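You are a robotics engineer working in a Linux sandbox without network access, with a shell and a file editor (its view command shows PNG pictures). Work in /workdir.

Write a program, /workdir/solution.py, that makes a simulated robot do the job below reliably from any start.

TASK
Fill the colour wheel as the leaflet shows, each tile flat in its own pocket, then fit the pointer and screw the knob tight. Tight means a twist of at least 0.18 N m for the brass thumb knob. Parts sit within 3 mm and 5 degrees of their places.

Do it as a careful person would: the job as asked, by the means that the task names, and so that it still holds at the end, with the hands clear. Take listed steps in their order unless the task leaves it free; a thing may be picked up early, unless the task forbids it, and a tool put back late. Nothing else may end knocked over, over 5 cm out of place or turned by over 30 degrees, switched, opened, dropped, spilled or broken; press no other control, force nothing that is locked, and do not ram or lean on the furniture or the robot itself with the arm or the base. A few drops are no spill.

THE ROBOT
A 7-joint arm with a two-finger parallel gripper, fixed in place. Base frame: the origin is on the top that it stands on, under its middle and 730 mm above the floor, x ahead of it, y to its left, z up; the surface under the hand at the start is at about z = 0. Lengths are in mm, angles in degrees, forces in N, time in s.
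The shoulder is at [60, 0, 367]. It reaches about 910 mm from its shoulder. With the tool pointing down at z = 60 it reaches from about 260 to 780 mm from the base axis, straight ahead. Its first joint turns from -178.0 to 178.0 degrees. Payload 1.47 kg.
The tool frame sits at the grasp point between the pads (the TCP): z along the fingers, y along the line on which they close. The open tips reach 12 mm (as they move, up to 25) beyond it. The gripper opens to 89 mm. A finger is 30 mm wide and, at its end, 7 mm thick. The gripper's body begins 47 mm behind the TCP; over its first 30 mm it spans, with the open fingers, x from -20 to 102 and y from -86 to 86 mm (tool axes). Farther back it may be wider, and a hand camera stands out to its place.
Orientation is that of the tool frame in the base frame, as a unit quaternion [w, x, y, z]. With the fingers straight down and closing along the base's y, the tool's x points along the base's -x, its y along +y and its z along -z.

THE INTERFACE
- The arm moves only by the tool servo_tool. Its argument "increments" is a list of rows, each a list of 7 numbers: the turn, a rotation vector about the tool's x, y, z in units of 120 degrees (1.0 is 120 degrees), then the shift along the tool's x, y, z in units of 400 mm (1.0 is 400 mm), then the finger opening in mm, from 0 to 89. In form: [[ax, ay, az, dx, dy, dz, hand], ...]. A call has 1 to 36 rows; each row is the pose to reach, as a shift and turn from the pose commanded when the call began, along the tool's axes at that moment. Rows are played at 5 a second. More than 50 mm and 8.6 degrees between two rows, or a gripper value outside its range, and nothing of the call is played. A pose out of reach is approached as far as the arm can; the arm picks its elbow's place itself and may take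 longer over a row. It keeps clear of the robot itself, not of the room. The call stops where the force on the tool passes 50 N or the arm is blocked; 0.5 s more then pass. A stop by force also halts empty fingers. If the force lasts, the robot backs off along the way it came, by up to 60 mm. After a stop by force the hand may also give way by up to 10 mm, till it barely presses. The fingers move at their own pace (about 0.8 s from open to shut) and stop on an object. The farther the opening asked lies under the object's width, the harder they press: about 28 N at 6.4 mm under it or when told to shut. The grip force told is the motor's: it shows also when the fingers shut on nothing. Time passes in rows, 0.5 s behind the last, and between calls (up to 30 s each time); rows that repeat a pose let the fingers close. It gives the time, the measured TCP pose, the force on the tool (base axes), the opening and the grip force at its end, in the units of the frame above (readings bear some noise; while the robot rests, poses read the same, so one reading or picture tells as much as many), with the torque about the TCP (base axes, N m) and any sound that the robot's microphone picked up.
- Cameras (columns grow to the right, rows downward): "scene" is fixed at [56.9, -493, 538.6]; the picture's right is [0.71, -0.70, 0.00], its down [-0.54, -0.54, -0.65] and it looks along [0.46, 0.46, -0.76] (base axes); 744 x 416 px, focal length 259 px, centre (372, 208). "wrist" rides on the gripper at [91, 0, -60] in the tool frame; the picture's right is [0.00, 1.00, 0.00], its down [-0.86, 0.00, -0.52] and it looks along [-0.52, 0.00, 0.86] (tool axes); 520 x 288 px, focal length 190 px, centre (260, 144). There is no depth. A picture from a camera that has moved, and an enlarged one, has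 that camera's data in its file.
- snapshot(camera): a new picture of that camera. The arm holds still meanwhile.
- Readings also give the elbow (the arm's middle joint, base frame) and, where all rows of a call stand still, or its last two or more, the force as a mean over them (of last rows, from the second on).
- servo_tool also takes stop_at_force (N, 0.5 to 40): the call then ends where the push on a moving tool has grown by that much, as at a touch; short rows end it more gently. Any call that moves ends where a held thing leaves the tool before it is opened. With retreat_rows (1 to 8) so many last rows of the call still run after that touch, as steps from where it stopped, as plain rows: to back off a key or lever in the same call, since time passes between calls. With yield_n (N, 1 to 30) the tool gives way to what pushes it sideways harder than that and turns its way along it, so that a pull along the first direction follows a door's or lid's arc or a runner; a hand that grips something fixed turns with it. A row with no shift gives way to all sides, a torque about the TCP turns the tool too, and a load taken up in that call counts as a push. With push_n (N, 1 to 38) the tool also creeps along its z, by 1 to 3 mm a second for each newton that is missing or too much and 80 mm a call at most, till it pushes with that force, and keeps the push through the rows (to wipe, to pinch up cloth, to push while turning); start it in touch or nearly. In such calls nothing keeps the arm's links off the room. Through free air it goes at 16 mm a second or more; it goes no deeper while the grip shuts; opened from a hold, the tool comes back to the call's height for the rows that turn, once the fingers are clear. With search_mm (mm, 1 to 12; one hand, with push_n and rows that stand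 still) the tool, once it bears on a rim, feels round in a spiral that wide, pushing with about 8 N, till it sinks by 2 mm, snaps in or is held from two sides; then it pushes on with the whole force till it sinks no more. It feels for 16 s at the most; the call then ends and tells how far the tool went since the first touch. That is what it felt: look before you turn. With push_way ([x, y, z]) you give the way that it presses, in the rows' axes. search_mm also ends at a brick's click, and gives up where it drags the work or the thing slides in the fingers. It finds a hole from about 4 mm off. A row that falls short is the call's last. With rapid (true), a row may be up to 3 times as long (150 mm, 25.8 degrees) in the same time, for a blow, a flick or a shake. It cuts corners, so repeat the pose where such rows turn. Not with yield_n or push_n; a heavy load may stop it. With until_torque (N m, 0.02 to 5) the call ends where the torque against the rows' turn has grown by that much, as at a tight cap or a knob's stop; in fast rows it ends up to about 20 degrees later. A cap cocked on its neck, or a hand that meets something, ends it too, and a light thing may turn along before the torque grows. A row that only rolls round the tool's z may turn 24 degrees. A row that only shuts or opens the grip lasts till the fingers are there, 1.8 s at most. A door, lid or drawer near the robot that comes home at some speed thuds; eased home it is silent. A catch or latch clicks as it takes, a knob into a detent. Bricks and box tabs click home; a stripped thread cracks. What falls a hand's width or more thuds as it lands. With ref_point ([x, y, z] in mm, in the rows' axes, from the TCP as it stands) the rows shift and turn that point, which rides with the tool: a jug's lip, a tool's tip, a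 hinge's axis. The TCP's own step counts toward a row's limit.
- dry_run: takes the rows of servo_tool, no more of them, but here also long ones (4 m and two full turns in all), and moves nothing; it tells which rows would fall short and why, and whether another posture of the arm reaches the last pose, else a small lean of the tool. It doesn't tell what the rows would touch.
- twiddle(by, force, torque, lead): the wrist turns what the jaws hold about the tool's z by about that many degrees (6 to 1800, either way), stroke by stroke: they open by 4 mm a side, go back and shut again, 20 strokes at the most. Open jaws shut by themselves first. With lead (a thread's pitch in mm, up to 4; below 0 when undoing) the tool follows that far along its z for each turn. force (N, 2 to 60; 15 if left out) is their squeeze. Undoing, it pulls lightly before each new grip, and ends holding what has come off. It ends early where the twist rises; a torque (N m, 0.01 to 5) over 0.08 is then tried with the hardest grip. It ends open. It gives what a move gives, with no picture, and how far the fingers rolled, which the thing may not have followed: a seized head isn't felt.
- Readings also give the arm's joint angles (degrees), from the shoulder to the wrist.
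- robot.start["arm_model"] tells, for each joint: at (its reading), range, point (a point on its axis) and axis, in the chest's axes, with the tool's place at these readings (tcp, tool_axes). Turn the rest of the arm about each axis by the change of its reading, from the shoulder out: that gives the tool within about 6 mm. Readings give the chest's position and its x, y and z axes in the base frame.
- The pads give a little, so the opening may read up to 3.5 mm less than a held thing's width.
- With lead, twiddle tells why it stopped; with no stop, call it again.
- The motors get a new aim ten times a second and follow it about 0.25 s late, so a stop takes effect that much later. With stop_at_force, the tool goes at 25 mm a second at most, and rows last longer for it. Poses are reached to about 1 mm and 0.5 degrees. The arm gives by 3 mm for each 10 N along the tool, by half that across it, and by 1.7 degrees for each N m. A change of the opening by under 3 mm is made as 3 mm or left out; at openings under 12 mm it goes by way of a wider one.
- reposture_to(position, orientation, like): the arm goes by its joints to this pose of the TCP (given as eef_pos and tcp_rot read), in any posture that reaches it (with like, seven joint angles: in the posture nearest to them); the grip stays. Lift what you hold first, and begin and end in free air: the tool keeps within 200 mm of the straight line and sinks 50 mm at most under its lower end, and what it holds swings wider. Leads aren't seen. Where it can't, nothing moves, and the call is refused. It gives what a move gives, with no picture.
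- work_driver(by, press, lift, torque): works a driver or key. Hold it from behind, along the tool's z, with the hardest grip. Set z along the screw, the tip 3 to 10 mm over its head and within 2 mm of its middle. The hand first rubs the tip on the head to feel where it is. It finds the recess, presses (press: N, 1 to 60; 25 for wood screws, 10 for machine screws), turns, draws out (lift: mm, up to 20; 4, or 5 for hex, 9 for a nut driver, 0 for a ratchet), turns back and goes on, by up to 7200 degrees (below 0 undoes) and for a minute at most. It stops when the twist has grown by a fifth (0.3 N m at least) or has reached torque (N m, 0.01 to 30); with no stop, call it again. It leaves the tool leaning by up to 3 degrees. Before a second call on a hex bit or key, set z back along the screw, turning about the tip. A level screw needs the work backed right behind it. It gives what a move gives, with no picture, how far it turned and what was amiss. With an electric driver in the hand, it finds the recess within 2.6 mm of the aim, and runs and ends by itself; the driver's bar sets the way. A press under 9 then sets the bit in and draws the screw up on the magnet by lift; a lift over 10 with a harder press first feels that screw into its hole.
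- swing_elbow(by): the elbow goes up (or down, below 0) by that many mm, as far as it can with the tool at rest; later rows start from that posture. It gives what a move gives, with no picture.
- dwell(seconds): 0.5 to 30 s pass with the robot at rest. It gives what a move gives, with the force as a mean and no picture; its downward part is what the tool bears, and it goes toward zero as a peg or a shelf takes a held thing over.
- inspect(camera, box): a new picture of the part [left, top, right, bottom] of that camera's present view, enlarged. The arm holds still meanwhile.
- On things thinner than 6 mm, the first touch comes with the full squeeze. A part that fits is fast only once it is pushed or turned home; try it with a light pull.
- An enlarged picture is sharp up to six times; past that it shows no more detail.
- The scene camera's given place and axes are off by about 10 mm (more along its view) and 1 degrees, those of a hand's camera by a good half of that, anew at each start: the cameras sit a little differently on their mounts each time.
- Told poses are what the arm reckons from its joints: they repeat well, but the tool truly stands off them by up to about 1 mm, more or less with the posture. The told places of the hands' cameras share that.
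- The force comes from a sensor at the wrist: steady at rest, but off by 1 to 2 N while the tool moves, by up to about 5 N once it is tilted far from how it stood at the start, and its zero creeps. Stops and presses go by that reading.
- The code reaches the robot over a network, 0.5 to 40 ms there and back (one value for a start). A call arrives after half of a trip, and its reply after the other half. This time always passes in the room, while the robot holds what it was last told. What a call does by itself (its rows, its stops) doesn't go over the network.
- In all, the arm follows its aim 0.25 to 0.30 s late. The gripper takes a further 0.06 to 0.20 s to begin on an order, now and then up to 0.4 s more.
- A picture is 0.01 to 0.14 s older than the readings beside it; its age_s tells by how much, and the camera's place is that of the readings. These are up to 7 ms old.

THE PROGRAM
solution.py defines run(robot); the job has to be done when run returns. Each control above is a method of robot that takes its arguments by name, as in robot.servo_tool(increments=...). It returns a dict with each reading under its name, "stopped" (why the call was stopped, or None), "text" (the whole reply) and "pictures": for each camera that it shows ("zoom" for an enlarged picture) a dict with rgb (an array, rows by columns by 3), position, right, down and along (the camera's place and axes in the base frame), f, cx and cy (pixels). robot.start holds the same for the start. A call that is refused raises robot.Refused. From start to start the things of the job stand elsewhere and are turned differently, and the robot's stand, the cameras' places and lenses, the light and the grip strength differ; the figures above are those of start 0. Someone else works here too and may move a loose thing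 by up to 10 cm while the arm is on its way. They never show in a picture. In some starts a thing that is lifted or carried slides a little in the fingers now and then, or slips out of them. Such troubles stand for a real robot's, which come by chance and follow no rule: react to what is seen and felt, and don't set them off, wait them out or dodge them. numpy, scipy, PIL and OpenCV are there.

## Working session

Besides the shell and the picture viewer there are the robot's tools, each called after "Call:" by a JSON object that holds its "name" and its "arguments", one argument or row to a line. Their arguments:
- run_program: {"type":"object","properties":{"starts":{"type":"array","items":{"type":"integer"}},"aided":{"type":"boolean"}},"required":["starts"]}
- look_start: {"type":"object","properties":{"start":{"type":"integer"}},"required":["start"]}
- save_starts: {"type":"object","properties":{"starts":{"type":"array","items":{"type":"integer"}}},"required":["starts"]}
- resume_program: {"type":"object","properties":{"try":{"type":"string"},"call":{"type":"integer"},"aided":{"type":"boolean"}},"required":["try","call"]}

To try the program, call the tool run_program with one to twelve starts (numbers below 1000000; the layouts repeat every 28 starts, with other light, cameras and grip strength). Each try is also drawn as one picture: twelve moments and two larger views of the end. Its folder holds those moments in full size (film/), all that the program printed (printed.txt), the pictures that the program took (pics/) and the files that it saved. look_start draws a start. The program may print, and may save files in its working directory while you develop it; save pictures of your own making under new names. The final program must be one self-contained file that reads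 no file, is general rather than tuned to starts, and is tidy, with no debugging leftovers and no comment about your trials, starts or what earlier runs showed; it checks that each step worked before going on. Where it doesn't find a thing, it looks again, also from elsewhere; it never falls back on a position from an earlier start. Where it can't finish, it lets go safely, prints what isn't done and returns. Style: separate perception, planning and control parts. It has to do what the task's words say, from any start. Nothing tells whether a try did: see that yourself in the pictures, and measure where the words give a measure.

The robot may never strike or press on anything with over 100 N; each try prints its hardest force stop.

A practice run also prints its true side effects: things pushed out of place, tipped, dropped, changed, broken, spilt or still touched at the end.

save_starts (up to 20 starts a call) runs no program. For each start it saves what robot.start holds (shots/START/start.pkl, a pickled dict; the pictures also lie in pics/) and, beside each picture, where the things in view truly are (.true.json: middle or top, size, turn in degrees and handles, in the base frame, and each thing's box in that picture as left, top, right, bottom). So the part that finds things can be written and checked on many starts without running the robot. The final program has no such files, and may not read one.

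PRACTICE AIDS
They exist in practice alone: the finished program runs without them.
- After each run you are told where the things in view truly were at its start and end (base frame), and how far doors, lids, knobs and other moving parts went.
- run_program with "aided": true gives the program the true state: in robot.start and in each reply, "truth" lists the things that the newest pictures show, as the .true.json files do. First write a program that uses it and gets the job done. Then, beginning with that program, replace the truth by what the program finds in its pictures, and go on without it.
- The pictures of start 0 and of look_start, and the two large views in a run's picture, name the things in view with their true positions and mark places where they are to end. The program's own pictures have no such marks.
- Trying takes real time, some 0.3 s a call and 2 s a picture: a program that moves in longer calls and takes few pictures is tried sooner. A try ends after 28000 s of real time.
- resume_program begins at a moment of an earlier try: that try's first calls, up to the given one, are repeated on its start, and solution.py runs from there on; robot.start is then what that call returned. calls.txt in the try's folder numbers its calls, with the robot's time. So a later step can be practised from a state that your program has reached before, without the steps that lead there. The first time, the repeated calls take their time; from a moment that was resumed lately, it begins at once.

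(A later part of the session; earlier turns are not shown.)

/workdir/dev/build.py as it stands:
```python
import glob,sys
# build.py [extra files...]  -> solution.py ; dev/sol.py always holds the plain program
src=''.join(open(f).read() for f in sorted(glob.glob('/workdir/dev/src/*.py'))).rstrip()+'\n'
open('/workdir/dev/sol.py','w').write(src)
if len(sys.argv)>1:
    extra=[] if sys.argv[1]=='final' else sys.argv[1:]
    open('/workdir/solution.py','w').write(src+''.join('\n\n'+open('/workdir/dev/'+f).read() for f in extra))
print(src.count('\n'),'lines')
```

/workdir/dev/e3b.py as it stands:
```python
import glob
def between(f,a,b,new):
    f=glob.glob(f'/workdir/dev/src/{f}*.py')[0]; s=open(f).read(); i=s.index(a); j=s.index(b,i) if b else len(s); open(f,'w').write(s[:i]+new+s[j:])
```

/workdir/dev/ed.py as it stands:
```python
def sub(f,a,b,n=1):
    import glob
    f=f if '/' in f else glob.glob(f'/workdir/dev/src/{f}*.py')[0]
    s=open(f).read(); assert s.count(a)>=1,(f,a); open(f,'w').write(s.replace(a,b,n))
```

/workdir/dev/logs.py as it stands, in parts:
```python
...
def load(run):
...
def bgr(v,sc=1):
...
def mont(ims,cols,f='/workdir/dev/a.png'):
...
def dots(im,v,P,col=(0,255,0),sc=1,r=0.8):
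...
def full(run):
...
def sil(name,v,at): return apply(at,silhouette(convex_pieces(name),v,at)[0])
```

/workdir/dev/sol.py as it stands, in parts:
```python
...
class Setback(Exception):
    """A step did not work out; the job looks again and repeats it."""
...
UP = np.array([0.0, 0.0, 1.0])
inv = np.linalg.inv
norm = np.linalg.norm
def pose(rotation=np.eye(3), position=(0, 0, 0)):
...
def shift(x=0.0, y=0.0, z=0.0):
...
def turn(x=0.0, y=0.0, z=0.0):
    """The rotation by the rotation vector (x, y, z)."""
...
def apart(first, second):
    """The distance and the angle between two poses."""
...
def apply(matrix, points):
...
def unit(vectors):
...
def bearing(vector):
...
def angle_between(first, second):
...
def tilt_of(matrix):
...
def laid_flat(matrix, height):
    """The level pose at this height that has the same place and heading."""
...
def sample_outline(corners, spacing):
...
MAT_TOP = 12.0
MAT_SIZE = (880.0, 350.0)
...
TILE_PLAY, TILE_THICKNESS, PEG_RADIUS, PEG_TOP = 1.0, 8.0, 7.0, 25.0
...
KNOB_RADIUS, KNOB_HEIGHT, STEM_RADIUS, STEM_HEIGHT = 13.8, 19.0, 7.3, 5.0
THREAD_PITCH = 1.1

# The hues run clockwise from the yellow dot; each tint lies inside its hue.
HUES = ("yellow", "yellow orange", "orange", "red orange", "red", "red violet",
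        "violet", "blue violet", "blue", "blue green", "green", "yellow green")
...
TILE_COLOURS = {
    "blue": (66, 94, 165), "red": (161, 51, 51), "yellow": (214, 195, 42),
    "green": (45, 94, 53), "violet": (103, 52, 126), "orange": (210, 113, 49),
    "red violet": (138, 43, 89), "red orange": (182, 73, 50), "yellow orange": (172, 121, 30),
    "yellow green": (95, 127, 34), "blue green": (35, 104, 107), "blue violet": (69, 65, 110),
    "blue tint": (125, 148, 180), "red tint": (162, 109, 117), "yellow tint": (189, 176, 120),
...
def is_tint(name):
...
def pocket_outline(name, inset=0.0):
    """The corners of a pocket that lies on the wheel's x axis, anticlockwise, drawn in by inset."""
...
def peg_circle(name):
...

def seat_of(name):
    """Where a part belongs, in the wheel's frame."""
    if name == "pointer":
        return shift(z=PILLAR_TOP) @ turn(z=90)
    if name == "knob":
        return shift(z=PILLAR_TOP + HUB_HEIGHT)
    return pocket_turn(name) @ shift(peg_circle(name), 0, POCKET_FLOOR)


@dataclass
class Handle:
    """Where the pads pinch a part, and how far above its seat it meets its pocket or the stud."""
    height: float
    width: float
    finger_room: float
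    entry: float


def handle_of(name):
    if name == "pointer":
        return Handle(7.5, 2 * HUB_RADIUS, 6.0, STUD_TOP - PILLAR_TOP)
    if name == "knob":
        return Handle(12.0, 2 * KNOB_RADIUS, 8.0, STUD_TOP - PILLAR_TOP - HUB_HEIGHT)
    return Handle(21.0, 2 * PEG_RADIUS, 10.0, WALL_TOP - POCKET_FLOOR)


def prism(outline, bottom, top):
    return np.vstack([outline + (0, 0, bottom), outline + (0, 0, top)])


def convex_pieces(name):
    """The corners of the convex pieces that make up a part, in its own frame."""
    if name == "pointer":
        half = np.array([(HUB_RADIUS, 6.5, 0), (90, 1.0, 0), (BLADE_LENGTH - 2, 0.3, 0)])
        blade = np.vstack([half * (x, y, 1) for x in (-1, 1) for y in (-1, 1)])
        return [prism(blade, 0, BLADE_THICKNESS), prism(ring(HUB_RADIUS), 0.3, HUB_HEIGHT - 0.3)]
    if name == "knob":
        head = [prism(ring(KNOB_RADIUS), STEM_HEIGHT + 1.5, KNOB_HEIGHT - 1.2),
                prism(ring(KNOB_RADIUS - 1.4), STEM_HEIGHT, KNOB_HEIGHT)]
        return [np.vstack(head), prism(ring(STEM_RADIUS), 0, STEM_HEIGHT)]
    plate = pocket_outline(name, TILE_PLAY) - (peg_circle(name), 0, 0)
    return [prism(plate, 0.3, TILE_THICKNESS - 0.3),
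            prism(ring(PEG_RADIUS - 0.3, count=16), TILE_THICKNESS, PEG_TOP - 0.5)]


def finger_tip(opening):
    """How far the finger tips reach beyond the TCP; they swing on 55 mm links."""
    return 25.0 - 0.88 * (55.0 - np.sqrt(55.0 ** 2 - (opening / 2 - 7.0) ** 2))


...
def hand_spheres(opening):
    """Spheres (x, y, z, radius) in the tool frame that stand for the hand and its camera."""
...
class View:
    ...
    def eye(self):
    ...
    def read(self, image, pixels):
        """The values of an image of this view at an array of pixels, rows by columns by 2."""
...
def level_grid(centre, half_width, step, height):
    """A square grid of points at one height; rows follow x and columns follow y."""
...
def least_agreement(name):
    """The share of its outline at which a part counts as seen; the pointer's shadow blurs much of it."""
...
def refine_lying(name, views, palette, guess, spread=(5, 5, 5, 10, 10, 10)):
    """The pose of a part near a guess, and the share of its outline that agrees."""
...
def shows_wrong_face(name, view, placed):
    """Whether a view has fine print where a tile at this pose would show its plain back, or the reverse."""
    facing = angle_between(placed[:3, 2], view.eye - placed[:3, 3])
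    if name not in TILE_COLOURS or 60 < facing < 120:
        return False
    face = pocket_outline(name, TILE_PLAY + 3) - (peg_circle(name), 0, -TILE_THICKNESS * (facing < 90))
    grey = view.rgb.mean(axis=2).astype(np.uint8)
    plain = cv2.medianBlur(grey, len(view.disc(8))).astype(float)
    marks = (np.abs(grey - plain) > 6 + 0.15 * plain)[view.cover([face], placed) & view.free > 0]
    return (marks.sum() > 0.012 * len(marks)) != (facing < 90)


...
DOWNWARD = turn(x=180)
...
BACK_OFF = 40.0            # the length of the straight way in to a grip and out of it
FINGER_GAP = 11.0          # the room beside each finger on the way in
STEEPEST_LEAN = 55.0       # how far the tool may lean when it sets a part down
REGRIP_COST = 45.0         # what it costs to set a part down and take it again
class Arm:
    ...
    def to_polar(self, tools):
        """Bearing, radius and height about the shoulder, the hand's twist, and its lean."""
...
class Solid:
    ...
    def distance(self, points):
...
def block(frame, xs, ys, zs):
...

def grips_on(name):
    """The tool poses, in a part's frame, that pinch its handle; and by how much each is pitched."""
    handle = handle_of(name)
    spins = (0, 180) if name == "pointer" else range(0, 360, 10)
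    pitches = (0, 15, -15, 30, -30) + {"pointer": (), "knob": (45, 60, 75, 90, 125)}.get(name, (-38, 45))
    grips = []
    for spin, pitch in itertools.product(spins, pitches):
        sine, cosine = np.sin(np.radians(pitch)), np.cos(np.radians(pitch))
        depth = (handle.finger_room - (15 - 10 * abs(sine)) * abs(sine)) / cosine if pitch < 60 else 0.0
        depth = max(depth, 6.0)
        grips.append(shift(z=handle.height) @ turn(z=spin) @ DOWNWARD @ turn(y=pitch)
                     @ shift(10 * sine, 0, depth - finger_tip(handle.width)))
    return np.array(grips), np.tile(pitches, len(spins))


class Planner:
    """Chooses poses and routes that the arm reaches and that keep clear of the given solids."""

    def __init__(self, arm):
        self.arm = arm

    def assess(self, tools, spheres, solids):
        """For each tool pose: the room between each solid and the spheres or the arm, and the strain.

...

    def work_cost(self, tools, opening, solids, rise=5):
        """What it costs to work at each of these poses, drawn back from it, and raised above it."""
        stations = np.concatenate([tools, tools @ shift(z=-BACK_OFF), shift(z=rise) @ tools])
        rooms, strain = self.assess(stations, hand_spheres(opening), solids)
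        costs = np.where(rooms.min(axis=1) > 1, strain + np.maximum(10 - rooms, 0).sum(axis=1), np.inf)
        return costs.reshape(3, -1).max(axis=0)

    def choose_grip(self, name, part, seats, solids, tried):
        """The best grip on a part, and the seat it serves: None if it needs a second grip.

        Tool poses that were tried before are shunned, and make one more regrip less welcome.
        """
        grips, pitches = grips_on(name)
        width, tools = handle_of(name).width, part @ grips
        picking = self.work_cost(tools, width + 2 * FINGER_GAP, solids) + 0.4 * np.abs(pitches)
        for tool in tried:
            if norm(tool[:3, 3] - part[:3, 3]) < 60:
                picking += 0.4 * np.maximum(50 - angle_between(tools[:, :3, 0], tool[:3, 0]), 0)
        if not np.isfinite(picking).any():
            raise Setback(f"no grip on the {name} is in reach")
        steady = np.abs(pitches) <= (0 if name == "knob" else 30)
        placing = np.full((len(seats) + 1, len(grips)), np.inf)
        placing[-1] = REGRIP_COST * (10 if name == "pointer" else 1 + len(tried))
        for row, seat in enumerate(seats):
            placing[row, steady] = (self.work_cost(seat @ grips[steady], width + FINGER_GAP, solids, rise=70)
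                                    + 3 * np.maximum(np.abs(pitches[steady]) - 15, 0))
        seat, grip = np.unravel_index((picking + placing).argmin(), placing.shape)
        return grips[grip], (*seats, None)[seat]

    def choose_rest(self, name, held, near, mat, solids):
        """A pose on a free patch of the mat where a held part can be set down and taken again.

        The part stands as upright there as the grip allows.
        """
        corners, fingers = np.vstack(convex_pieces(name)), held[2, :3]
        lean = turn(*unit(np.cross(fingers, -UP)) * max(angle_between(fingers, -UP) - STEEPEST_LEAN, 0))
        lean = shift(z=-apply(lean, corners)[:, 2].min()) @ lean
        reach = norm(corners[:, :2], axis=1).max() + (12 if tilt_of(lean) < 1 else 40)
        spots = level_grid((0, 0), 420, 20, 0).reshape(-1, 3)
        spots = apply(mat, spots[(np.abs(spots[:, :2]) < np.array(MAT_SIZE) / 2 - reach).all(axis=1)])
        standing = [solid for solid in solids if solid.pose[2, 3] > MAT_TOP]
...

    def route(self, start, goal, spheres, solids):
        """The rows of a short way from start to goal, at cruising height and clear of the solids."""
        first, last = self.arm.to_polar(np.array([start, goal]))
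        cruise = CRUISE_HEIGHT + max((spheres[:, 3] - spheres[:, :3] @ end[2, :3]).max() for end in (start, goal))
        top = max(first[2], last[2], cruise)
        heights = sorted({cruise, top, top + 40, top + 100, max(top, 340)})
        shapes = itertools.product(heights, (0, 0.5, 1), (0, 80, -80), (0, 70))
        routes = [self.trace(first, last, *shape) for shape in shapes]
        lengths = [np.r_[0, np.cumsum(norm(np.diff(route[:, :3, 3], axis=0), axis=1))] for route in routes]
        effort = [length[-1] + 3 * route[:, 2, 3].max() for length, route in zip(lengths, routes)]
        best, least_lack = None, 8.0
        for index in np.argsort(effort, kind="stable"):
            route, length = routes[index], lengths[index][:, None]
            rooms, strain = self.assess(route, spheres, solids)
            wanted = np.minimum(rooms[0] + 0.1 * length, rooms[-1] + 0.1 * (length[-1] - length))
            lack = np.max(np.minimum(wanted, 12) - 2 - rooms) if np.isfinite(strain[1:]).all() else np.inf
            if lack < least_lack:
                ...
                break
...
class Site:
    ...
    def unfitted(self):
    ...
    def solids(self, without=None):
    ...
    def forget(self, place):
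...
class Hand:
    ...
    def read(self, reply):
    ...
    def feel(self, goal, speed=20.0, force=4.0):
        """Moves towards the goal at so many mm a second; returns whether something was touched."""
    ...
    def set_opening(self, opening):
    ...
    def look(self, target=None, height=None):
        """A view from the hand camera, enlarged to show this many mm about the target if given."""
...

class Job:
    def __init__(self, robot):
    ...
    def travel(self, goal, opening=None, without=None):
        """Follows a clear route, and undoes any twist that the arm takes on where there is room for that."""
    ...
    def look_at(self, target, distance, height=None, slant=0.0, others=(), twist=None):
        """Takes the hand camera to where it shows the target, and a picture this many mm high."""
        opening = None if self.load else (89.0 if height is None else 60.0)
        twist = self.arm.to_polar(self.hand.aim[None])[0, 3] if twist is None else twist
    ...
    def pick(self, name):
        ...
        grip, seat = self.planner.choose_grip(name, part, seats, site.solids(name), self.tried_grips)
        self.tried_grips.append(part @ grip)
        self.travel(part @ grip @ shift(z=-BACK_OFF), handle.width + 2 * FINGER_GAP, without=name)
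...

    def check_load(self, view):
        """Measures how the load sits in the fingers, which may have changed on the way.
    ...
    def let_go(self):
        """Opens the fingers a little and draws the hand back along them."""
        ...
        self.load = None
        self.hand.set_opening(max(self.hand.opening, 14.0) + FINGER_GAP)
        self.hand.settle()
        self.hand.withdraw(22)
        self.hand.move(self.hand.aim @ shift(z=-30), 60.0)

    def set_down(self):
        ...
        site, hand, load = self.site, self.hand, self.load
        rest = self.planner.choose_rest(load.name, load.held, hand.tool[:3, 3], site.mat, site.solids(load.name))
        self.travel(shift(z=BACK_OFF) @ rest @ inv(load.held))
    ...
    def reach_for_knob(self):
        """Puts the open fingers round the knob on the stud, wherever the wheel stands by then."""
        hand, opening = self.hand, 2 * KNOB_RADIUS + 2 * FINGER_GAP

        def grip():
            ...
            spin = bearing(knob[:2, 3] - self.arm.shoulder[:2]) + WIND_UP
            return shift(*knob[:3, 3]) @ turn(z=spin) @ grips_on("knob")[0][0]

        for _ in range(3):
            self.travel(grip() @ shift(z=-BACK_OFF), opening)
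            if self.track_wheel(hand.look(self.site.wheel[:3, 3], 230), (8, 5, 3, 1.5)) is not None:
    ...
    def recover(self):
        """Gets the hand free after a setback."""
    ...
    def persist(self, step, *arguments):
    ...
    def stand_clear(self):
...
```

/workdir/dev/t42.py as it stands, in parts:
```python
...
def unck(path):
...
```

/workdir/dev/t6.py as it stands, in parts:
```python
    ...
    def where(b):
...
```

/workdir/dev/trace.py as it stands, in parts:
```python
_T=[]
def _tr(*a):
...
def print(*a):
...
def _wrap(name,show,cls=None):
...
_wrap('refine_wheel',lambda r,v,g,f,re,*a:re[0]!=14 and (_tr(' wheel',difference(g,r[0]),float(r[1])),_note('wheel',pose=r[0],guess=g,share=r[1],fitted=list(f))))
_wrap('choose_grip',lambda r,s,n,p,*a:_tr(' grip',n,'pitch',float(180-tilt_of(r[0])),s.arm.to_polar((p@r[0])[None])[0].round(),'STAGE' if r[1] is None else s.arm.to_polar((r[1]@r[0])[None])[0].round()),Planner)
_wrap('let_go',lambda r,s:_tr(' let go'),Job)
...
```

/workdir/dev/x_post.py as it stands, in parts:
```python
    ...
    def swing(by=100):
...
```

```bash
cd /workdir/dev; cat > e55.py <<'EOF'
from ed import sub
from e3b import between
between('40','def grips_on(','class Planner:','''@dataclass
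class Grip:
    """A tool pose in a part's frame, and the width that the pads meet there.

    The part swings by the turn given, in the tool frame, as they shut. A steady grip can fit it.
    """
    pose: np.ndarray
    width: float
    cost: float
    steady: bool = False
    swing: tuple = (0, 0, 0)

    @property
    def opening(self):
        return min(self.width + 2 * FINGER_GAP, WIDEST_OPENING)


def handle_grips(name):
    """The grips on a part's peg, hub or head, from all sides and at several pitches."""
    handle = handle_of(name)
    spins = (0, 180) if name == "pointer" else range(0, 360, 10)
    pitches = (0, 15, -15, 30, -30) + {"pointer": (), "knob": (45, 60, 75, 90, 125)}.get(name, (-38, 45))
    for pitch, spin in itertools.product(pitches, spins):
        sine, cosine = np.sin(np.radians(pitch)), np.cos(np.radians(pitch))
        depth = (handle.finger_room - (15 - 10 * abs(sine)) * abs(sine)) / cosine if pitch < 60 else 0.0
        tool = (shift(z=handle.height) @ turn(z=spin) @ DOWNWARD @ turn(y=pitch)
                @ shift(10 * sine, 0, max(depth, 6.0) - finger_tip(handle.width)))
        steady = abs(pitch) <= (0 if name == "knob" else 30)
        yield Grip(tool, handle.width, 0.4 * abs(pitch) + 3 * steady * max(abs(pitch) - 15, 0), steady)


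def plate_grips(name):
    """The grips on a tile that lies on its peg or on an edge.

    Held by its two faces, it can be turned over. Held across its rim, it can at least be moved.
    """
    outline = plate_outline(name) + (0, 0, TILE_THICKNESS / 2)
    for point, skew, roll in itertools.product(sample_outline(outline, 8.0)[0], (0, 12, 24), (90, -90)):
        depth = min(norm(point[:2]) - PEG_RADIUS - 1.5, 13.0)
        tool = (shift(*point) @ turn(z=bearing(point)) @ shift(-depth) @ turn(y=skew - 90) @ turn(z=roll)
                @ shift(z=-finger_tip(TILE_THICKNESS)))
        yield Grip(tool, TILE_THICKNESS, skew + 13 - depth, swing=(skew * np.sign(roll), 0, 0))
    inner, (outer, side, _) = outline[:, 0].min(), outline.max(axis=0)
    spans = [(outline[outline[:, 1].argmax(), 0], 2 * side, 0), ((inner + outer) / 2, outer - inner, 90)]
    for (middle, width, spin), roll, pitch, depth in itertools.product(spans, (0, 180), range(0, 360, 15), (2, 8)):
        tool = (shift(middle, 0, TILE_THICKNESS / 2) @ turn(z=spin + roll) @ turn(y=pitch)
                @ shift(z=depth - finger_tip(width)))
        yield Grip(tool, width, 2 * REGRIP_COST - 3 * depth)


''')
between('40','    def work_cost(','    def route(','''    def work_cost(self, tools, opening, solids, rise=5):
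        """What it costs to work at each of these poses, drawn back from it, and raised above it."""
        stations = np.concatenate([tools, tools @ shift(z=-BACK_OFF), shift(z=rise) @ tools])
        rooms, strain = self.assess(stations, hand_spheres(opening), solids)
        costs = np.where(rooms.min(axis=1) > 1, strain + np.maximum(10 - rooms, 0).sum(axis=1), np.inf)
        return costs.reshape(3, -1).max(axis=0)

    def choose_grip(self, name, part, seats, solids, tried):
        """The best grip on a part, and the seat it serves: None if it needs a second grip.

        Tool poses that were tried before are shunned, and make one more regrip less welcome.
        """
        grips = plate_grips(name) if is_toppled(name, part) else handle_grips(name)
        grips = [grip for grip in grips if (part @ grip.pose)[2, 2] < -0.3]
        if not grips:
            raise Setback(f"the {name} lies upside down")
        poses, openings, picking, steady = (np.array([getattr(grip, field) for grip in grips])
                                            for field in ("pose", "opening", "cost", "steady"))
        tools = part @ poses
        for opening in set(openings):
            picking[openings == opening] += self.work_cost(tools[openings == opening], opening, solids)
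        for tool in tried:
            if norm(tool[:3, 3] - part[:3, 3]) < 60:
                picking += 0.4 * np.maximum(50 - angle_between(tools[:, :3, 0], tool[:3, 0]), 0)
        if not np.isfinite(picking).any():
            raise Setback(f"no grip on the {name} is in reach")
        placing = np.full((len(seats) + 1, len(grips)), np.inf)
        placing[-1] = REGRIP_COST * (10 if name == "pointer" else 1 + len(tried))
        for row, seat in enumerate(seats if steady.any() else ()):
            placing[row, steady] = self.work_cost(seat @ poses[steady], openings[0] - FINGER_GAP, solids, rise=70)
        seat, grip = np.unravel_index((picking + placing).argmin(), placing.shape)
        return grips[grip], (*seats, None)[seat]

    def choose_rest(self, load, near, mat, solids):
        """A pose on a free patch of the mat where a load can be set down and taken again.

        It stands as upright there as the grip allows.
        """
        corners, fingers = np.vstack(convex_pieces(load.name)), load.held[2, :3]
        standing = [solid for solid in solids if solid.pose[2, 3] > MAT_TOP]
        for tool_lean in TOOL_LEANS:
            lean = turn(*unit(np.cross(fingers, -UP)) * max(angle_between(fingers, -UP) - tool_lean, 0))
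            lean = shift(z=-apply(lean, corners)[:, 2].min()) @ lean
            reach = norm(corners[:, :2], axis=1).max() + (12 if tilt_of(lean) < 1 else 40)
            spots = level_grid((0, 0), 420, 20, 0).reshape(-1, 3)
            spots = apply(mat, spots[(np.abs(spots[:, :2]) < np.array(MAT_SIZE) / 2 - reach).all(axis=1)])
            room = np.min([solid.distance(spots + 5 * UP) for solid in standing], axis=0)
            radius = norm(spots[:, :2] - self.arm.shoulder[:2], axis=1)
            costs = (3 * np.maximum(reach - room, 0) + 0.2 * np.maximum(np.abs(radius - 450) - 130, 0)
                     + 0.01 * norm(spots - near, axis=1))
            choices = list(itertools.product(np.argsort(costs)[:25], range(0, 360, 30)))
            rests = np.array([shift(*spots[spot]) @ turn(z=spin) @ lean for spot, spin in choices])
            totals = self.work_cost(rests @ inv(load.held), load.grip.opening, solids)
            if np.isfinite(totals).any():
                return rests[np.argmin(totals + [costs[spot] for spot, _ in choices])]
        raise Setback(f"no place to set the {load.name} down")

''')
sub('40','STEEPEST_LEAN = 55.0       # how far the tool may lean when it sets a part down','TOOL_LEANS = (55, 45, 35, 20, 0)    # how far the tool may lean to set a part down, best first')
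sub('40','''class Planner:''','''@dataclass
class Load:
    """The part in the hand: its grip, its pose in the tool frame, and its seat in the wheel's frame."""
    name: str
    grip: Grip
    held: np.ndarray
    seat: np.ndarray = None


class Planner:''')
between('60','''@dataclass
class Load:''','class Job:','')
sub('20','''def seat_of(name):''','''def plate_outline(name, inset=0.0):
    """The corners of a tile's plate in its own frame."""
    return pocket_outline(name, TILE_PLAY + inset) - (peg_circle(name), 0, 0)


def is_toppled(name, placed):
    return name in TILE_COLOURS and tilt_of(placed) > 70


def seat_of(name):''')
sub('20','''    plate = pocket_outline(name, TILE_PLAY) - (peg_circle(name), 0, 0)
    return [prism(plate, 0.3''','''    return [prism(plate_outline(name), 0.3''')
sub('20','THREAD_PITCH = 1.1\n','THREAD_PITCH = 1.1\n\nWIDEST_OPENING = 89.0\n')
sub('36','pocket_outline(name, TILE_PLAY + 3) - (peg_circle(name), 0, -TILE_THICKNESS * (facing < 90))','plate_outline(name, 3.0) + (0, 0, TILE_THICKNESS * (facing < 90))')
between('60','        self.tried_grips.append(part @ grip)','    def check_load(','''        self.tried_grips.append(part @ grip.pose)
        self.travel(part @ grip.pose @ shift(z=-BACK_OFF), grip.opening, without=name)
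        view = hand.look(apply(part, (0, 0, handle.height / 2)), 160 if name == "pointer" else 110)
        part, share = refine_lying(name, [view], site.palette, part, (3, 3, 0.3, 0.3, 0.3, 4))
        if share < least_agreement(name):
            raise Setback(f"the {name} is no longer where it was")
        if hand.feel(part @ grip.pose) and apart(hand.tool, part @ grip.pose)[0] > 2.5:
            raise Setback(f"the fingers met something on their way to the {name}")
        hand.set_opening(0.0)
        tips = shift(z=finger_tip(grip.width))
        missed_by = apply(inv(hand.tool) @ part @ grip.pose, tips[:3, 3]) - tips[:3, 3]
        held = shift(*missed_by * (1, 0, 1)) @ tips @ turn(*grip.swing) @ inv(grip.pose @ tips)
        self.load = Load(name, grip, held, None if seat is None else inv(site.wheel) @ seat)
        if not self.still_holds():
            raise Setback(f"the fingers shut to {hand.opening} mm on the {name}")
        site.forget(apply(part, (0, 0, handle.height / 2)))
        if name == "pointer" and not site.pointer_rests:
            site.pointer_rests = [block(laid_flat(part, MAT_TOP), (-70, 70), (-15, 15), (0, 8))]

    def still_holds(self):
        width = self.load.grip.width
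        return 0.9 * width - 3 < self.hand.opening < width + 4.5

''')
sub('60','self.planner.choose_rest(load.name, load.held, hand.tool','self.planner.choose_rest(load, hand.tool')
sub('60','''        self.hand.set_opening(max(self.hand.opening, 14.0) + FINGER_GAP)
''','''        self.hand.set_opening(min(max(self.hand.opening, 14.0) + FINGER_GAP, WIDEST_OPENING))
''')
sub('60','self.hand.aim @ shift(z=-30), 60.0)','self.hand.aim @ shift(z=-30), max(self.hand.opening, 60.0))')
sub('60','(89.0 if height','(WIDEST_OPENING if height')
sub('60',', 89.0)',', WIDEST_OPENING)')
sub('60','grips_on("knob")[0][0]','upright.pose')
sub('60','''hand, opening = self.hand, 2 * KNOB_RADIUS + 2 * FINGER_GAP''','''hand, upright = self.hand, next(handle_grips("knob"))''')
sub('60','shift(z=-BACK_OFF), opening)','shift(z=-BACK_OFF), upright.opening)')
EOF
PYTHONPATH=. python e55.py; python build.py; cat > t50.py <<'EOF'
from t42 import *
import collections
from scipy.spatial import ConvexHull
def attitudes(name):
    P=np.vstack(convex_pieces(name));H=ConvexHull(P);out=[]
    for d in ((1,0),(-1,0),(-np.sin(np.radians(30 if is_tint(name) else 15)),np.cos(np.radians(30 if is_tint(name) else 15)))):
        d=np.r_[d,0];e=(plate_outline(name)@d).max()-7;a=180-np.degrees(np.arctan2(17,e))
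        out.append(turn(*np.cross(UP,d)*a))
    out+= [turn(x=180),turn(y=90)]
    return [shift(z=-apply(R,P)[:,2].min())@R for R in out]
if __name__=='__main__':
  rng=np.random.default_rng(0)
  g=[g for g in plate_grips('red') if g.swing[0]][:4]
  for x in g:
    tips=shift(z=finger_tip(8));h=tips@turn(*x.swing)@inv(x.pose@tips);print(h[:3,2],x.swing)
  for ck in sys.argv[1:]:
    job=unck(glob.glob(ck)[0]);job.planner=Planner(job.arm);site=job.site;name=site.unfitted()[0];S=site.solids(name);C=collections.Counter()
    st=[s for s in S if s.pose[2,3]>MAT_TOP]
    for k in range(40):
        while True:
            p=apply(site.mat,(rng.uniform(-420,420),rng.uniform(-160,160),0))
            if min(s.distance(p+5*UP) for s in st)>22 and norm(p[:2])<760: break
        a=rng.choice([0,0,0,1,2,3,4]);part=shift(*p)@turn(z=rng.uniform(0,360))@attitudes(name)[a]
        try:
            g,_=job.planner.choose_grip(name,part,[np.eye(4)],S,[])
            tips=shift(z=finger_tip(g.width));load=Load(name,g,tips@turn(*g.swing)@inv(g.pose@tips))
            rest=job.planner.choose_rest(load,p,site.mat,S)
            C[(int(a),'face%d'%abs(g.swing[0]) if g.width==8 else 'rim%d'%g.width,int(round(tilt_of(rest)/5)*5))]+=1
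        except Setback as e: C[(int(a),str(e)[:10])]+=1
    print(name,sorted(C.items(),key=str))
EOF
time python t50.py '../runs/022_start40/ck_*_red.pkl' '../runs/022_start29/ck_*_red_violet.pkl' '../runs/022_start34/ck_*_red_tint.pkl'
```

```text
2027 lines
[ 0. -1.  0.] (np.int64(12), 0, 0)
[0. 1. 0.] (np.int64(-12), 0, 0)
[ 0. -1. -0.] (np.int64(24), 0, 0)
[0. 1. 0.] (np.int64(-24), 0, 0)
red [((0, 'face0', 35), 5), ((0, 'face12', 35), 3), ((0, 'face24', 35), 4), ((1, 'face0', 35), 4), ((1, 'face12', 35), 1), ((2, 'face0', 35), 3), ((2, 'face12', 35), 2), ((2, 'face24', 35), 1), ((2, 'rim47', 90), 1), ((3, 'no grip on'), 1), ((3, 'no place t'), 4), ((3, 'rim47', 110), 1), ((3, 'rim47', 120), 1), ((3, 'rim47', 95), 1), ((3, 'rim60', 110), 1), ((4, 'face0', 35), 7)]
red violet [((0, 'face0', 35), 10), ((0, 'face12', 35), 4), ((0, 'face24', 35), 4), ((0, 'no grip on'), 1), ((1, 'face0', 35), 5), ((1, 'rim60', 50), 1), ((2, 'face0', 35), 7), ((2, 'face12', 35), 1), ((2, 'no grip on'), 1), ((3, 'no place t'), 2), ((3, 'rim47', 110), 1), ((4, 'face0', 35), 3)]
red tint [((0, 'face0', 35), 10), ((0, 'face12', 35), 4), ((0, 'face24', 35), 2), ((0, 'no grip on'), 1), ((0, 'rim70', 145), 1), ((1, 'face0', 35), 4), ((1, 'face24', 35), 1), ((2, 'face0', 35), 5), ((2, 'face12', 35), 1), ((3, 'no place t'), 3), ((3, 'rim53', 120), 1), ((4, 'face0', 35), 7)]
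real	1m20.745s
user	1m19.851s
sys	0m1.016s
```

```bash
cd /workdir/dev; cat > e56.py <<'EOF'
from ed import sub
sub('40','''        standing = [solid for solid in solids if solid.pose[2, 3] > MAT_TOP]
''','''        axis = unit(np.cross(fingers, -UP - 0.01 * load.held[0, :3]))
        standing = [solid for solid in solids if solid.pose[2, 3] > MAT_TOP]
''')
sub('40','turn(*unit(np.cross(fingers, -UP)) * max(','turn(*axis * max(')
EOF
PYTHONPATH=. python e56.py
python - <<'EOF'
s=open('trace.py').read()
s=s.replace("""_tr(' grip',n,'pitch',float(180-tilt_of(r[0])),s.arm.to_polar((p@r[0])[None])[0].round(),'STAGE' if r[1] is None else s.arm.to_polar((r[1]@r[0])[None])[0].round())""","""_tr(' grip',n,'w',float(r[0].width),'swing',r[0].swing[0],'pitch',float(180-tilt_of(r[0].pose)),s.arm.to_polar((p@r[0].pose)[None])[0].round(),'STAGE' if r[1] is None else s.arm.to_polar((r[1]@r[0].pose)[None])[0].round())""")
s+="""_wrap('choose_rest',lambda r,s,l,*a:_tr(' rest',r[:3,3],'tilt',float(tilt_of(r)),s.arm.to_polar((r@inv(l.held))[None])[0].round()),Planner)
_wrap('pick',lambda r,s,n:_tr(' picked',s.hand.opening,s.hand.force),Job)
"""
open('trace.py','w').write(s)
EOF
cat > x_top.py <<'EOF'
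LIMIT_S=1100
def run(robot):
    global handle_grips
    job=Job(robot);hand=job.hand
    rng=np.random.default_rng(int(robot.start['pictures']['wrist']['rgb'].sum()))
    job.persist(job.survey);site=job.site
    plain=handle_grips
    for name in ('blue','red tint','red','blue tint','green','orange tint'):
        handle_grips=lambda n:[g for g in plain(n) if abs(g.cost-0.4*38)<0.01]
        try: job.pick(name)
        except Setback as e: print('no prep',e);handle_grips=plain;job.recover();continue
        handle_grips=plain
        S=site.solids(name);st=[s for s in S if s.pose[2,3]>MAT_TOP]
        for k in range(500):
            p=apply(site.mat,(rng.uniform(-400,400),rng.uniform(-130,130),0))
            if min(s.distance(p+5*UP) for s in st)<25 or norm(p[:2])>700: continue
            T=shift(*p)@shift(z=95)@turn(z=rng.uniform(0,360))@DOWNWARD@turn(y=rng.uniform(70,80))
            if job.planner.work_cost(T[None],30,S)[0]<25: break
        try: job.travel(T)
        except Setback as e: print('prep',e)
        job.let_go();job.tried_grips=[];job.tried_sights=[]
        n=len(_T);t=PROXY.log[-1][2]['time_s']
        try: job.persist(job.fit,name)
        except Setback as e: print('FAILED',name,e);job.left_at=None
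        print(name,round(hand.robot.log[-2][2].get('time_s',0)-t),[re.sub(r'.*tilt (\d+).* (\S+)$',r't\1/\2',l) if 'measure' in l else re.sub(r'.* w (\d+).*swing (\S+).*',r'w\1s\2',l) for l in _T[n:] if ' measure' in l or ' grip' in l])
    job.stand_clear()
import re
EOF
python build.py trace.py x_top.py logshim.py
```

```text
2028 lines
```

Call:
{"name": "run_program", "arguments": {
  "starts": [2,5,7,10]
}}

```text
start 2: the program ran to its end; ended at 445 s after 239 calls; force stops 0; side effects: none; picture: runs/025_start2/film.png
truly, at the start (base frame, mm): colour wheel base middle [400.0, -39.0, 51.0], turned -135.0 degrees; yellow tile middle [378.0, 228.0, 13.0], turned 105.0 degrees; yellow orange tile middle [185.0, -422.0, 25.0], turned 145.0 degrees; orange tile middle [520.0, 277.0, 25.0], turned -63.0 degrees; red orange tile middle [750.0, 290.0, 13.0], turned 29.0 degrees; red tile middle [510.0, 127.0, 25.0], turned -134.0 degrees; red violet tile middle [251.0, -169.0, 25.0], turned -103.0 degrees; violet tile middle [452.0, 186.0, 25.0], turned -127.0 degrees; blue violet tile middle [680.0, 233.0, 25.0], turned 155.0 degrees; blue tile middle [578.0, 195.0, 25.0], turned -121.0 degrees; blue green tile middle [229.0, -267.0, 25.0], turned -20.0 degrees; green tile middle [37.0, -318.0, 20.0], turned -117.0 degrees; yellow green tile middle [159.0, -343.0, 25.0], turned -132.0 degrees; yellow tint tile middle [163.0, -214.0, 25.0], turned -148.0 degrees; orange tint tile middle [578.0, 61.0, 25.0], turned -50.0 degrees; red tint tile middle [105.0, -155.0, 25.0], turned -135.0 degrees
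truly, at the end (base frame, mm): colour wheel base middle [400.0, -39.0, 51.0], turned -135.0 degrees; yellow tile middle [378.0, 228.0, 13.0], turned 105.0 degrees; yellow orange tile middle [185.0, -422.0, 25.0], turned 145.0 degrees; orange tile middle [520.0, 279.0, 25.0], turned -63.0 degrees; red tile middle [302.0, -66.0, 47.0], turned 105.0 degrees; red violet tile middle [251.0, -169.0, 25.0], turned -103.0 degrees; violet tile middle [452.0, 186.0, 25.0], turned -127.0 degrees; blue tile middle [427.0, 60.0, 47.0], turned -15.0 degrees; blue green tile middle [229.0, -267.0, 25.0], turned -20.0 degrees; green tile middle [498.0, -13.0, 47.0], turned -75.0 degrees; yellow green tile middle [159.0, -343.0, 25.0], turned -132.0 degrees; yellow tint tile middle [163.0, -214.0, 25.0], turned -148.0 degrees; orange tint tile middle [387.0, -85.0, 47.0], turned 165.0 degrees; red tint tile middle [353.0, -51.0, 47.0], turned 105.0 degrees; violet tint tile middle [633.0, 137.0, 25.0], turned -136.0 degrees; blue tint tile middle [172.0, -87.0, 25.0], turned -123.0 degrees
65 blue 46 ['t0/0.98', 'w14s0']
104 red tint 40 ['t9/0.96', 'w14s0']
157 red 78 ['t155/0.99', 'w8s24', 't0/1.00', 'w14s0']
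162 no prep no grip on the blue tint is in reach
200 green 42 ['t11/0.99', 'w14s0']
237 orange tint 41 ['t0/0.98', 'w14s0']
239 calls 240 real 454 cpu 52

start 5: the program ran to its end; ended at 502 s after 275 calls; force stops 0; side effects: none; picture: runs/025_start5/film.png
truly, at the start (base frame, mm): colour wheel base middle [315.0, 271.0, 51.0], turned -90.0 degrees; yellow tile middle [115.0, 657.0, 18.0], turned 3.0 degrees; yellow orange tile middle [358.0, -108.0, 25.0], turned 163.0 degrees; orange tile middle [205.0, 664.0, 25.0], turned 112.0 degrees; red orange tile middle [373.0, 680.0, 25.0], turned -174.0 degrees; red tile middle [277.0, 467.0, 25.0], turned -89.0 degrees; red violet tile middle [275.0, 78.0, 25.0], turned -76.0 degrees; violet tile middle [184.0, 564.0, 25.0], turned 133.0 degrees; blue violet tile middle [278.0, 657.0, 25.0], turned -87.0 degrees; blue tile middle [277.0, 563.0, 25.0], turned -77.0 degrees; blue green tile middle [269.0, -165.0, 25.0], turned 16.0 degrees; green tile middle [191.0, -114.0, 25.0], turned -100.0 degrees; yellow green tile middle [456.0, -98.0, 25.0], turned 60.0 degrees; yellow tint tile middle [270.0, -19.0, 25.0], turned -103.0 degrees; orange tint tile middle [360.0, 489.0, 25.0], turned 12.0 degrees; red tint tile middle [187.0, -18.0, 25.0], turned -90.0 degrees
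truly, at the end (base frame, mm): colour wheel base middle [315.0, 271.0, 51.0], turned -90.0 degrees; yellow tile middle [112.0, 657.0, 13.0], turned 12.0 degrees; yellow orange tile middle [358.0, -108.0, 25.0], turned 163.0 degrees; orange tile middle [205.0, 664.0, 25.0], turned 112.0 degrees; red orange tile middle [373.0, 680.0, 25.0], turned -174.0 degrees; red tile middle [264.0, 184.0, 47.0], turned 150.0 degrees; red violet tile middle [275.0, 78.0, 25.0], turned -76.0 degrees; violet tile middle [185.0, 563.0, 25.0], turned 134.0 degrees; blue violet tile middle [278.0, 657.0, 25.0], turned -87.0 degrees; blue tile middle [265.0, 361.0, 47.0], turned 30.0 degrees; blue green tile middle [269.0, -165.0, 25.0], turned 16.0 degrees; green tile middle [366.0, 360.0, 47.0], turned -30.0 degrees; yellow green tile middle [456.0, -98.0, 25.0], turned 60.0 degrees; yellow tint tile middle [270.0, -19.0, 25.0], turned -103.0 degrees; orange tint tile middle [339.0, 230.0, 47.0], turned -150.0 degrees; red tint tile middle [291.0, 231.0, 47.0], turned 150.0 degrees
40 could not look round: a move ended early: stopped in row 1: the arm was blocked (arm near the robot's body); the commanded pose is now the measured one
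41 could not look round: a move ended early: stopped in row 2: the arm was blocked (arm near the robot's body); the commanded pose is now the measured one
42 could not look round: a move ended early: stopped in row 2: the arm was blocked (arm near the robot's body); the commanded pose is now the measured one
43 could not look round: a move ended early: stopped in row 2: the arm was blocked (arm near the robot's body); the commanded pose is now the measured one
44 could not look round: a move ended early: stopped in row 2: the arm was blocked (arm near the robot's body); the commanded pose is now the measured one
45 could not look round: a move ended early: stopped in row 2: the arm was blocked (arm near the robot's body); the commanded pose is now the measured one
73 blue 57 ["40 t76 PRINT could not look round: a move ended early: stopped in row 1: the arm was blocked (arm near the robot's body); the commanded pose is now the measured one", "41 t77 PRINT could not look round: a move ended early: stopped in row 2: the arm was blocked (arm near the robot's body); the commanded pose is now the measured one", "42 t78 PRINT could not look round: a move ended early: stopped in row 2: the arm was blocked (arm near the robot's body); the commanded pose is now the measured one", "43 t79 PRINT could not look round: a move ended early: stopped in row 2: the arm was blocked (arm near the robot's body); the commanded pose is now the measured one", "44 t80 PRINT could not look round: a move ended early: stopped in row 2: the arm was blocked (arm near the robot's body); the commanded pose is now the measured one", "45 t81 PRINT could not look round: a move ended early: stopped in row 2: the arm was blocked (arm near the robot's body); the commanded pose is now the measured one", 't7/0.94',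 'w14s0']
112 red tint 42 ['t11/0.96', 'w14s0']
150 red 36 ['t11/1.00', 'w14s0']
188 blue tint 38 ['t0/0.97', 'w14s0']
232 green 46 ['t0/0.98', 'w14s0']
273 orange tint 47 ['t0/0.96', 'w14s0']
275 calls 276 real 560 cpu 57

start 7: the program ran to its end; ended at 418 s after 227 calls; force stops 0; side effects: none; picture: runs/025_start7/film.png
truly, at the start (base frame, mm): colour wheel base middle [400.0, -39.0, 51.0], turned -135.0 degrees; yellow tile middle [420.0, 266.0, 13.0], turned -137.0 degrees; yellow orange tile middle [161.0, -443.0, 20.0], turned -117.0 degrees; orange tile middle [492.0, 319.0, 21.0], turned 170.0 degrees; red orange tile middle [643.0, 139.0, 25.0], turned -135.0 degrees; red tile middle [510.0, 127.0, 25.0], turned -134.0 degrees; red violet tile middle [238.0, -172.0, 25.0], turned 132.0 degrees; violet tile middle [310.0, 174.0, 13.0], turned 141.0 degrees; blue violet tile middle [670.0, 291.0, 25.0], turned -133.0 degrees; blue tile middle [578.0, 195.0, 25.0], turned -121.0 degrees; blue green tile middle [194.0, -353.0, 25.0], turned 48.0 degrees; green tile middle [40.0, -226.0, 25.0], turned -145.0 degrees; yellow green tile middle [298.0, -372.0, 25.0], turned 137.0 degrees; yellow tint tile middle [163.0, -214.0, 25.0], turned -148.0 degrees; orange tint tile middle [566.0, 70.0, 25.0], turned -148.0 degrees; red tint tile middle [105.0, -155.0, 25.0], turned -135.0 degrees
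truly, at the end (base frame, mm): colour wheel base middle [400.0, -39.0, 51.0], turned -135.0 degrees; yellow tile middle [417.0, 267.0, 13.0], turned -135.0 degrees; yellow orange tile middle [161.0, -443.0, 20.0], turned -117.0 degrees; orange tile middle [488.0, 326.0, 19.0], turned 165.0 degrees; red orange tile middle [653.0, 124.0, 25.0], turned -152.0 degrees; red tile middle [302.0, -66.0, 47.0], turned 105.0 degrees; red violet tile middle [238.0, -172.0, 25.0], turned 132.0 degrees; violet tile middle [310.0, 174.0, 13.0], turned 141.0 degrees; blue violet tile middle [670.0, 291.0, 25.0], turned -133.0 degrees; blue tile middle [426.0, 59.0, 47.0], turned -15.0 degrees; blue green tile middle [194.0, -353.0, 25.0], turned 48.0 degrees; green tile middle [498.0, -13.0, 47.0], turned -75.0 degrees; yellow green tile middle [298.0, -372.0, 25.0], turned 137.0 degrees; yellow tint tile middle [163.0, -214.0, 25.0], turned -148.0 degrees; orange tint tile middle [387.0, -85.0, 47.0], turned 165.0 degrees; red tint tile middle [353.0, -51.0, 47.0], turned 105.0 degrees
60 blue 42 ['t0/1.00', 'w14s0']
97 red tint 38 ['t0/1.00', 'w14s0']
135 red 45 ['t0/0.99', 'w14s0']
139 no prep no grip on the blue tint is in reach
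179 green 38 ['t0/0.98', 'w14s0']
225 orange tint 62 ['t4/0.77', 't5/0.74', 't4/0.72', 'w14s0']
227 calls 228 real 428 cpu 52

start 10: the program ran to its end; ended at 625 s after 332 calls; force stops 0; side effects: none; picture: runs/025_start10/film.png
truly, at the start (base frame, mm): colour wheel base middle [310.0, 255.0, 51.0], turned -90.0 degrees; yellow tile middle [195.0, 551.0, 25.0], turned 172.0 degrees; yellow orange tile middle [373.0, -75.0, 25.0], turned 170.0 degrees; orange tile middle [117.0, 630.0, 19.0], turned -89.0 degrees; red orange tile middle [273.0, 731.0, 13.0], turned -72.0 degrees; red tile middle [271.0, 450.0, 25.0], turned -88.0 degrees; red violet tile middle [434.0, -166.0, 25.0], turned -90.0 degrees; violet tile middle [101.0, 300.0, 13.0], turned -87.0 degrees; blue violet tile middle [271.0, 641.0, 25.0], turned -87.0 degrees; blue tile middle [271.0, 547.0, 25.0], turned -76.0 degrees; blue green tile middle [271.0, -131.0, 25.0], turned -98.0 degrees; green tile middle [188.0, -131.0, 25.0], turned -99.0 degrees; yellow green tile middle [457.0, -83.0, 25.0], turned -115.0 degrees; yellow tint tile middle [266.0, -35.0, 25.0], turned -103.0 degrees; orange tint tile middle [350.0, 450.0, 25.0], turned -103.0 degrees; red tint tile middle [184.0, -35.0, 25.0], turned -90.0 degrees
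truly, at the end (base frame, mm): colour wheel base middle [310.0, 255.0, 51.0], turned -90.0 degrees; yellow tile middle [195.0, 551.0, 25.0], turned 172.0 degrees; yellow orange tile middle [373.0, -75.0, 25.0], turned 170.0 degrees; orange tile middle [116.0, 630.0, 19.0], turned -90.0 degrees; red orange tile middle [273.0, 731.0, 13.0], turned -72.0 degrees; red tile middle [259.0, 167.0, 47.0], turned 150.0 degrees; red violet tile middle [434.0, -166.0, 25.0], turned -90.0 degrees; violet tile middle [101.0, 300.0, 13.0], turned -87.0 degrees; blue violet tile middle [271.0, 642.0, 25.0], turned -90.0 degrees; blue tile middle [259.0, 343.0, 47.0], turned 29.0 degrees; blue green tile middle [271.0, -131.0, 25.0], turned -98.0 degrees; green tile middle [360.0, 343.0, 47.0], turned -30.0 degrees; yellow green tile middle [457.0, -83.0, 25.0], turned -115.0 degrees; yellow tint tile middle [266.0, -35.0, 25.0], turned -103.0 degrees; orange tint tile middle [334.0, 214.0, 47.0], turned -150.0 degrees; red tint tile middle [286.0, 214.0, 47.0], turned 150.0 degrees
73 blue 64 ['t0/0.98', 'w14s0']
110 red tint 39 ['t0/0.99', 'w14s0']
146 red 37 ['t13/0.98', 'w14s0']
183 blue tint 39 ['t0/0.98', 'w14s0']
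243 green 85 ['t22/0.98', 'w14s0', 't0/0.97', 'w14s0']
266 setback: the orange tint is no longer where it was
274 setback: the orange tint is no longer where it was
304 setback: a move ended early: stopped in row 10: the held thing left the tool; the commanded pose is now the measured one
330 orange tint 144 ['t33/0.72', 't146/0.89', 'w8s0', 't145/0.98', 'w8s0', 't147/0.95', 'w8s24', 't1/1.00', 'w14s0', '304 t584 PRINT setback: a move ended early: stopped in row 10: the held thing left the tool; the commanded pose is now the measured one', 't0/0.99', 'w14s0']
332 calls 333 real 746 cpu 76
```

```bash
cd /workdir/dev; cat t40.py; python t40.py ../runs/025_start5 30 50; grep -A14 "^24[3-9] .*FITTED" ../runs/025_start10/trace.txt | cut -c1-200; sed -n '/FITTED green/,$p' ../runs/025_start10/trace.txt | grep -v wheel | cut -c1-170 | tail -32 | head -22; cat > t51.py <<'EOF'
from logs import *
L,N,V,pal=full(sys.argv[1]);ims=[]
for c in map(int,sys.argv[2:]):
    n=[n for n in N if n['kind'] in('pre','measure','held','seated') and n['call']==c][-1]
    v=V[max(i for i in V if i<=c)];im=bgr(v);im=(255*(im/255.)**0.7).astype('u1')
    if 'guess' in n and n['kind']!='held': dots(im,v,sil(n['name'],v,n['guess']),(0,0,255),r=0.5)
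    ims.append(dots(im,v,sil(n['name'],v,n['pose']),r=0.5))
mont(ims,3)
EOF
python t51.py 025_start10 $(sed -n '/FITTED green/,$p' ../runs/025_start10/trace.txt | grep " pre \| measure " | cut -d' ' -f1 | head -9)
```

```text
import sys,pickle,numpy as np
log=pickle.load(open(sys.argv[1]+'/log.pkl','rb'))
a,b=int(sys.argv[2]),int(sys.argv[3])
for i,(n,k,r) in enumerate(log):
    if a<=i<=b and n not in('inspect','snapshot'):
        print(i,n,len(k.get('increments',[])),{x:y for x,y in k.items() if x not in('increments','position','orientation','like')},r.get('time_s'),r.get('eef_pos'),r.get('joint angles'),r.get('opening'),r.get('stopped'),r.get('refused','')[:80])
31 servo_tool 16 {} 58.9 [301.6, 557.5, 82.7] [47.7, 62.3, 12.1, 66.9, 22.9, 72.5, 50.4] 36.0 None 
33 servo_tool 10 {'stop_at_force': 4.0} 61.5 [275.4, 560.7, 52.2] [49.0, 63.4, 12.9, 70.7, 24.1, 67.1, 49.7] 36.0 None 
34 servo_tool 3 {} 63.3 [275.5, 560.7, 52.3] [49.0, 63.4, 12.9, 70.7, 24.1, 67.1, 49.7] 14.0 None 
35 servo_tool 25 {} 70.3 [261.6, 579.4, 106.5] [109.0, 71.2, -28.2, 70.3, -41.0, 75.0, 130.5] 14.0 None 
36 servo_tool 3 {} 71.8 [261.4, 579.5, 106.8] [109.0, 71.2, -28.3, 70.3, -41.1, 75.0, 130.5] 25.5 None 
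37 servo_tool 3 {} 73.0 [261.5, 579.4, 106.8] [109.0, 71.2, -28.3, 70.3, -41.1, 75.0, 130.5] 25.5 None 
38 servo_tool 1 {} 73.9 [240.5, 585.1, 113.9] [110.2, 71.3, -27.7, 68.2, -40.2, 77.7, 129.8] 25.5 None 
39 servo_tool 2 {} 74.8 [213.2, 592.1, 123.3] [111.7, 71.8, -27.0, 64.9, -39.2, 81.5, 128.8] 59.5 None 
40 servo_tool 15 {} 75.7 [213.6, 592.0, 123.3] [111.7, 71.8, -27.0, 64.9, -39.2, 81.5, 128.8] 88.5 stopped in row 1: the arm was blocked (arm near the robot's body); the commanded pose is now the measured one 
41 servo_tool 14 {} 76.7 [213.7, 591.8, 123.1] [111.7, 71.9, -27.0, 64.9, -39.2, 81.5, 128.8] 88.5 stopped in row 2: the arm was blocked (arm near the robot's body); the commanded pose is now the measured one 
42 servo_tool 13 {} 77.6 [213.7, 591.8, 123.1] [111.6, 71.8, -27.0, 64.9, -39.2, 81.5, 128.8] 88.5 stopped in row 2: the arm was blocked (arm near the robot's body); the commanded pose is now the measured one 
43 servo_tool 17 {} 78.6 [213.6, 591.9, 123.1] [111.6, 71.9, -27.0, 64.8, -39.2, 81.5, 128.8] 88.5 stopped in row 2: the arm was blocked (arm near the robot's body); the commanded pose is now the measured one 
44 servo_tool 25 {} 79.6 [213.6, 591.9, 123.1] [111.6, 71.9, -27.0, 64.8, -39.2, 81.5, 128.8] 88.5 stopped in row 2: the arm was blocked (arm near the robot's body); the commanded pose is now the measured one 
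45 servo_tool 20 {} 80.7 [213.6, 592.0, 123.1] [111.6, 71.9, -27.0, 64.8, -39.2, 81.5, 128.8] 88.5 stopped in row 2: the arm was blocked (arm near the robot's body); the commanded pose is now the measured one 
46 servo_tool 16 {} 84.9 [95.7, 281.1, 237.8] [102.0, -28.4, -11.5, 158.3, -21.1, 54.9, 103.3] 88.5 None 
48 servo_tool 10 {} 88.5 [85.8, 527.6, 238.5] [105.0, 18.1, -14.8, 109.9, -8.9, 54.3, 87.2] 88.5 None 
50 servo_tool 11 {} 92.0 [168.2, 739.3, 238.3] [80.7, 55.5, 1.9, 51.5, -1.6, 61.0, 15.1] 88.5 None 
243 t454 FITTED green
243 t454 PRINT green 85 ['t22/0.98', 'w14s0', 't0/0.97', 'w14s0']
247 t460 measure orange tint 2 [347.62 449.84  13.85] yaw -13.12 tilt 1.09 1.00
247 t460  grip orange tint w 14.00 swing 0 pitch 38.00 [ 57. 539.  54. -40.  24.  29.] STAGE
249 t463  pre [ 1.29  0.63  0.06 -0.38  0.35 -0.24] 0.99
251 t468  picked 13.70 [ 0.6 -0.2  0.5]
256 t479  let go
262 t489 measure orange tint 2 [189.57 643.86  31.52] yaw 104.70 tilt 33.57 0.72
264 t497 measure orange tint 3 [189.06 648.57  37.15] yaw 104.76 tilt 146.74 0.89
264 t497  grip orange tint w 8.00 swing 0 pitch 90.00 [ 76. 638.  53. -51.  46. -37.] STAGE
266 t503  pre [-1.02  1.02 -0.26 -0.31  0.25  5.02] 0.44
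266 t503 PRINT setback: the orange tint is no longer where it was
272 t513 measure orange tint 2 [188.6  648.73  37.01] yaw 104.63 tilt 145.82 0.98
272 t513  grip orange tint w 8.00 swing 0 pitch 90.00 [ 77. 639.  54. -52.  45. -37.] STAGE
274 t519  pre [-1.67  1.85 -0.36 -0.4   0.27  5.47] 0.48
264 t497 measure orange tint 3 [189.06 648.57  37.15] yaw 104.76 tilt 146.74 0.89
264 t497  grip orange tint w 8.00 swing 0 pitch 90.00 [ 76. 638.  53. -51.  46. -37.] STAGE
266 t503  pre [-1.02  1.02 -0.26 -0.31  0.25  5.02] 0.44
266 t503 PRINT setback: the orange tint is no longer where it was
272 t513 measure orange tint 2 [188.6  648.73  37.01] yaw 104.63 tilt 145.82 0.98
272 t513  grip orange tint w 8.00 swing 0 pitch 90.00 [ 77. 639.  54. -52.  45. -37.] STAGE
274 t519  pre [-1.67  1.85 -0.36 -0.4   0.27  5.47] 0.48
274 t519 PRINT setback: the orange tint is no longer where it was
280 t530 measure orange tint 2 [188.99 647.98  36.49] yaw 104.81 tilt 147.27 0.95
280 t530  grip orange tint w 8.00 swing 24 pitch 114.00 [ 79. 634.  60. 104.  -1. -35.] STAGE
283 t541  pre [-0.2  -0.07  0.14 -0.25 -0.53 -0.63] 0.85
285 t546  picked 11.10 [-0.5 -0.5  3.5]
285 t546  rest [290.3  493.1   31.22] tilt 35.00 [ 62. 551.  57.  15.  53.  15.]
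292 t561  let go
299 t572 measure orange tint 2 [294.18 490.29  13.88] yaw 148.18 tilt 1.05 1.00
299 t572  grip orange tint w 14.00 swing 0 pitch 0.00 [ 64. 543.  50. -66.  -0.   0.] [ 39. 347.  70. 111.   0.  -0.]
301 t577  pre [-0.13  0.26 -0.08  0.13 -0.07 -0.09] 0.98
303 t582  picked 13.70 [0.3 0.  0.2]
304 t584 PRINT setback: a move ended early: stopped in row 10: the held thing left the tool; the commanded pose is now the measured one
308 t589  let go
314 t597 measure orange tint 2 [316.46 465.54  14.23] yaw -162.29 tilt 0.44 0.99
314 t597  grip orange tint w 14.00 swing 0 pitch 0.00 [ 61. 531.  50. -13.  -0.   0.] [ 39. 347.  70. 111.   0.  -0.]
```

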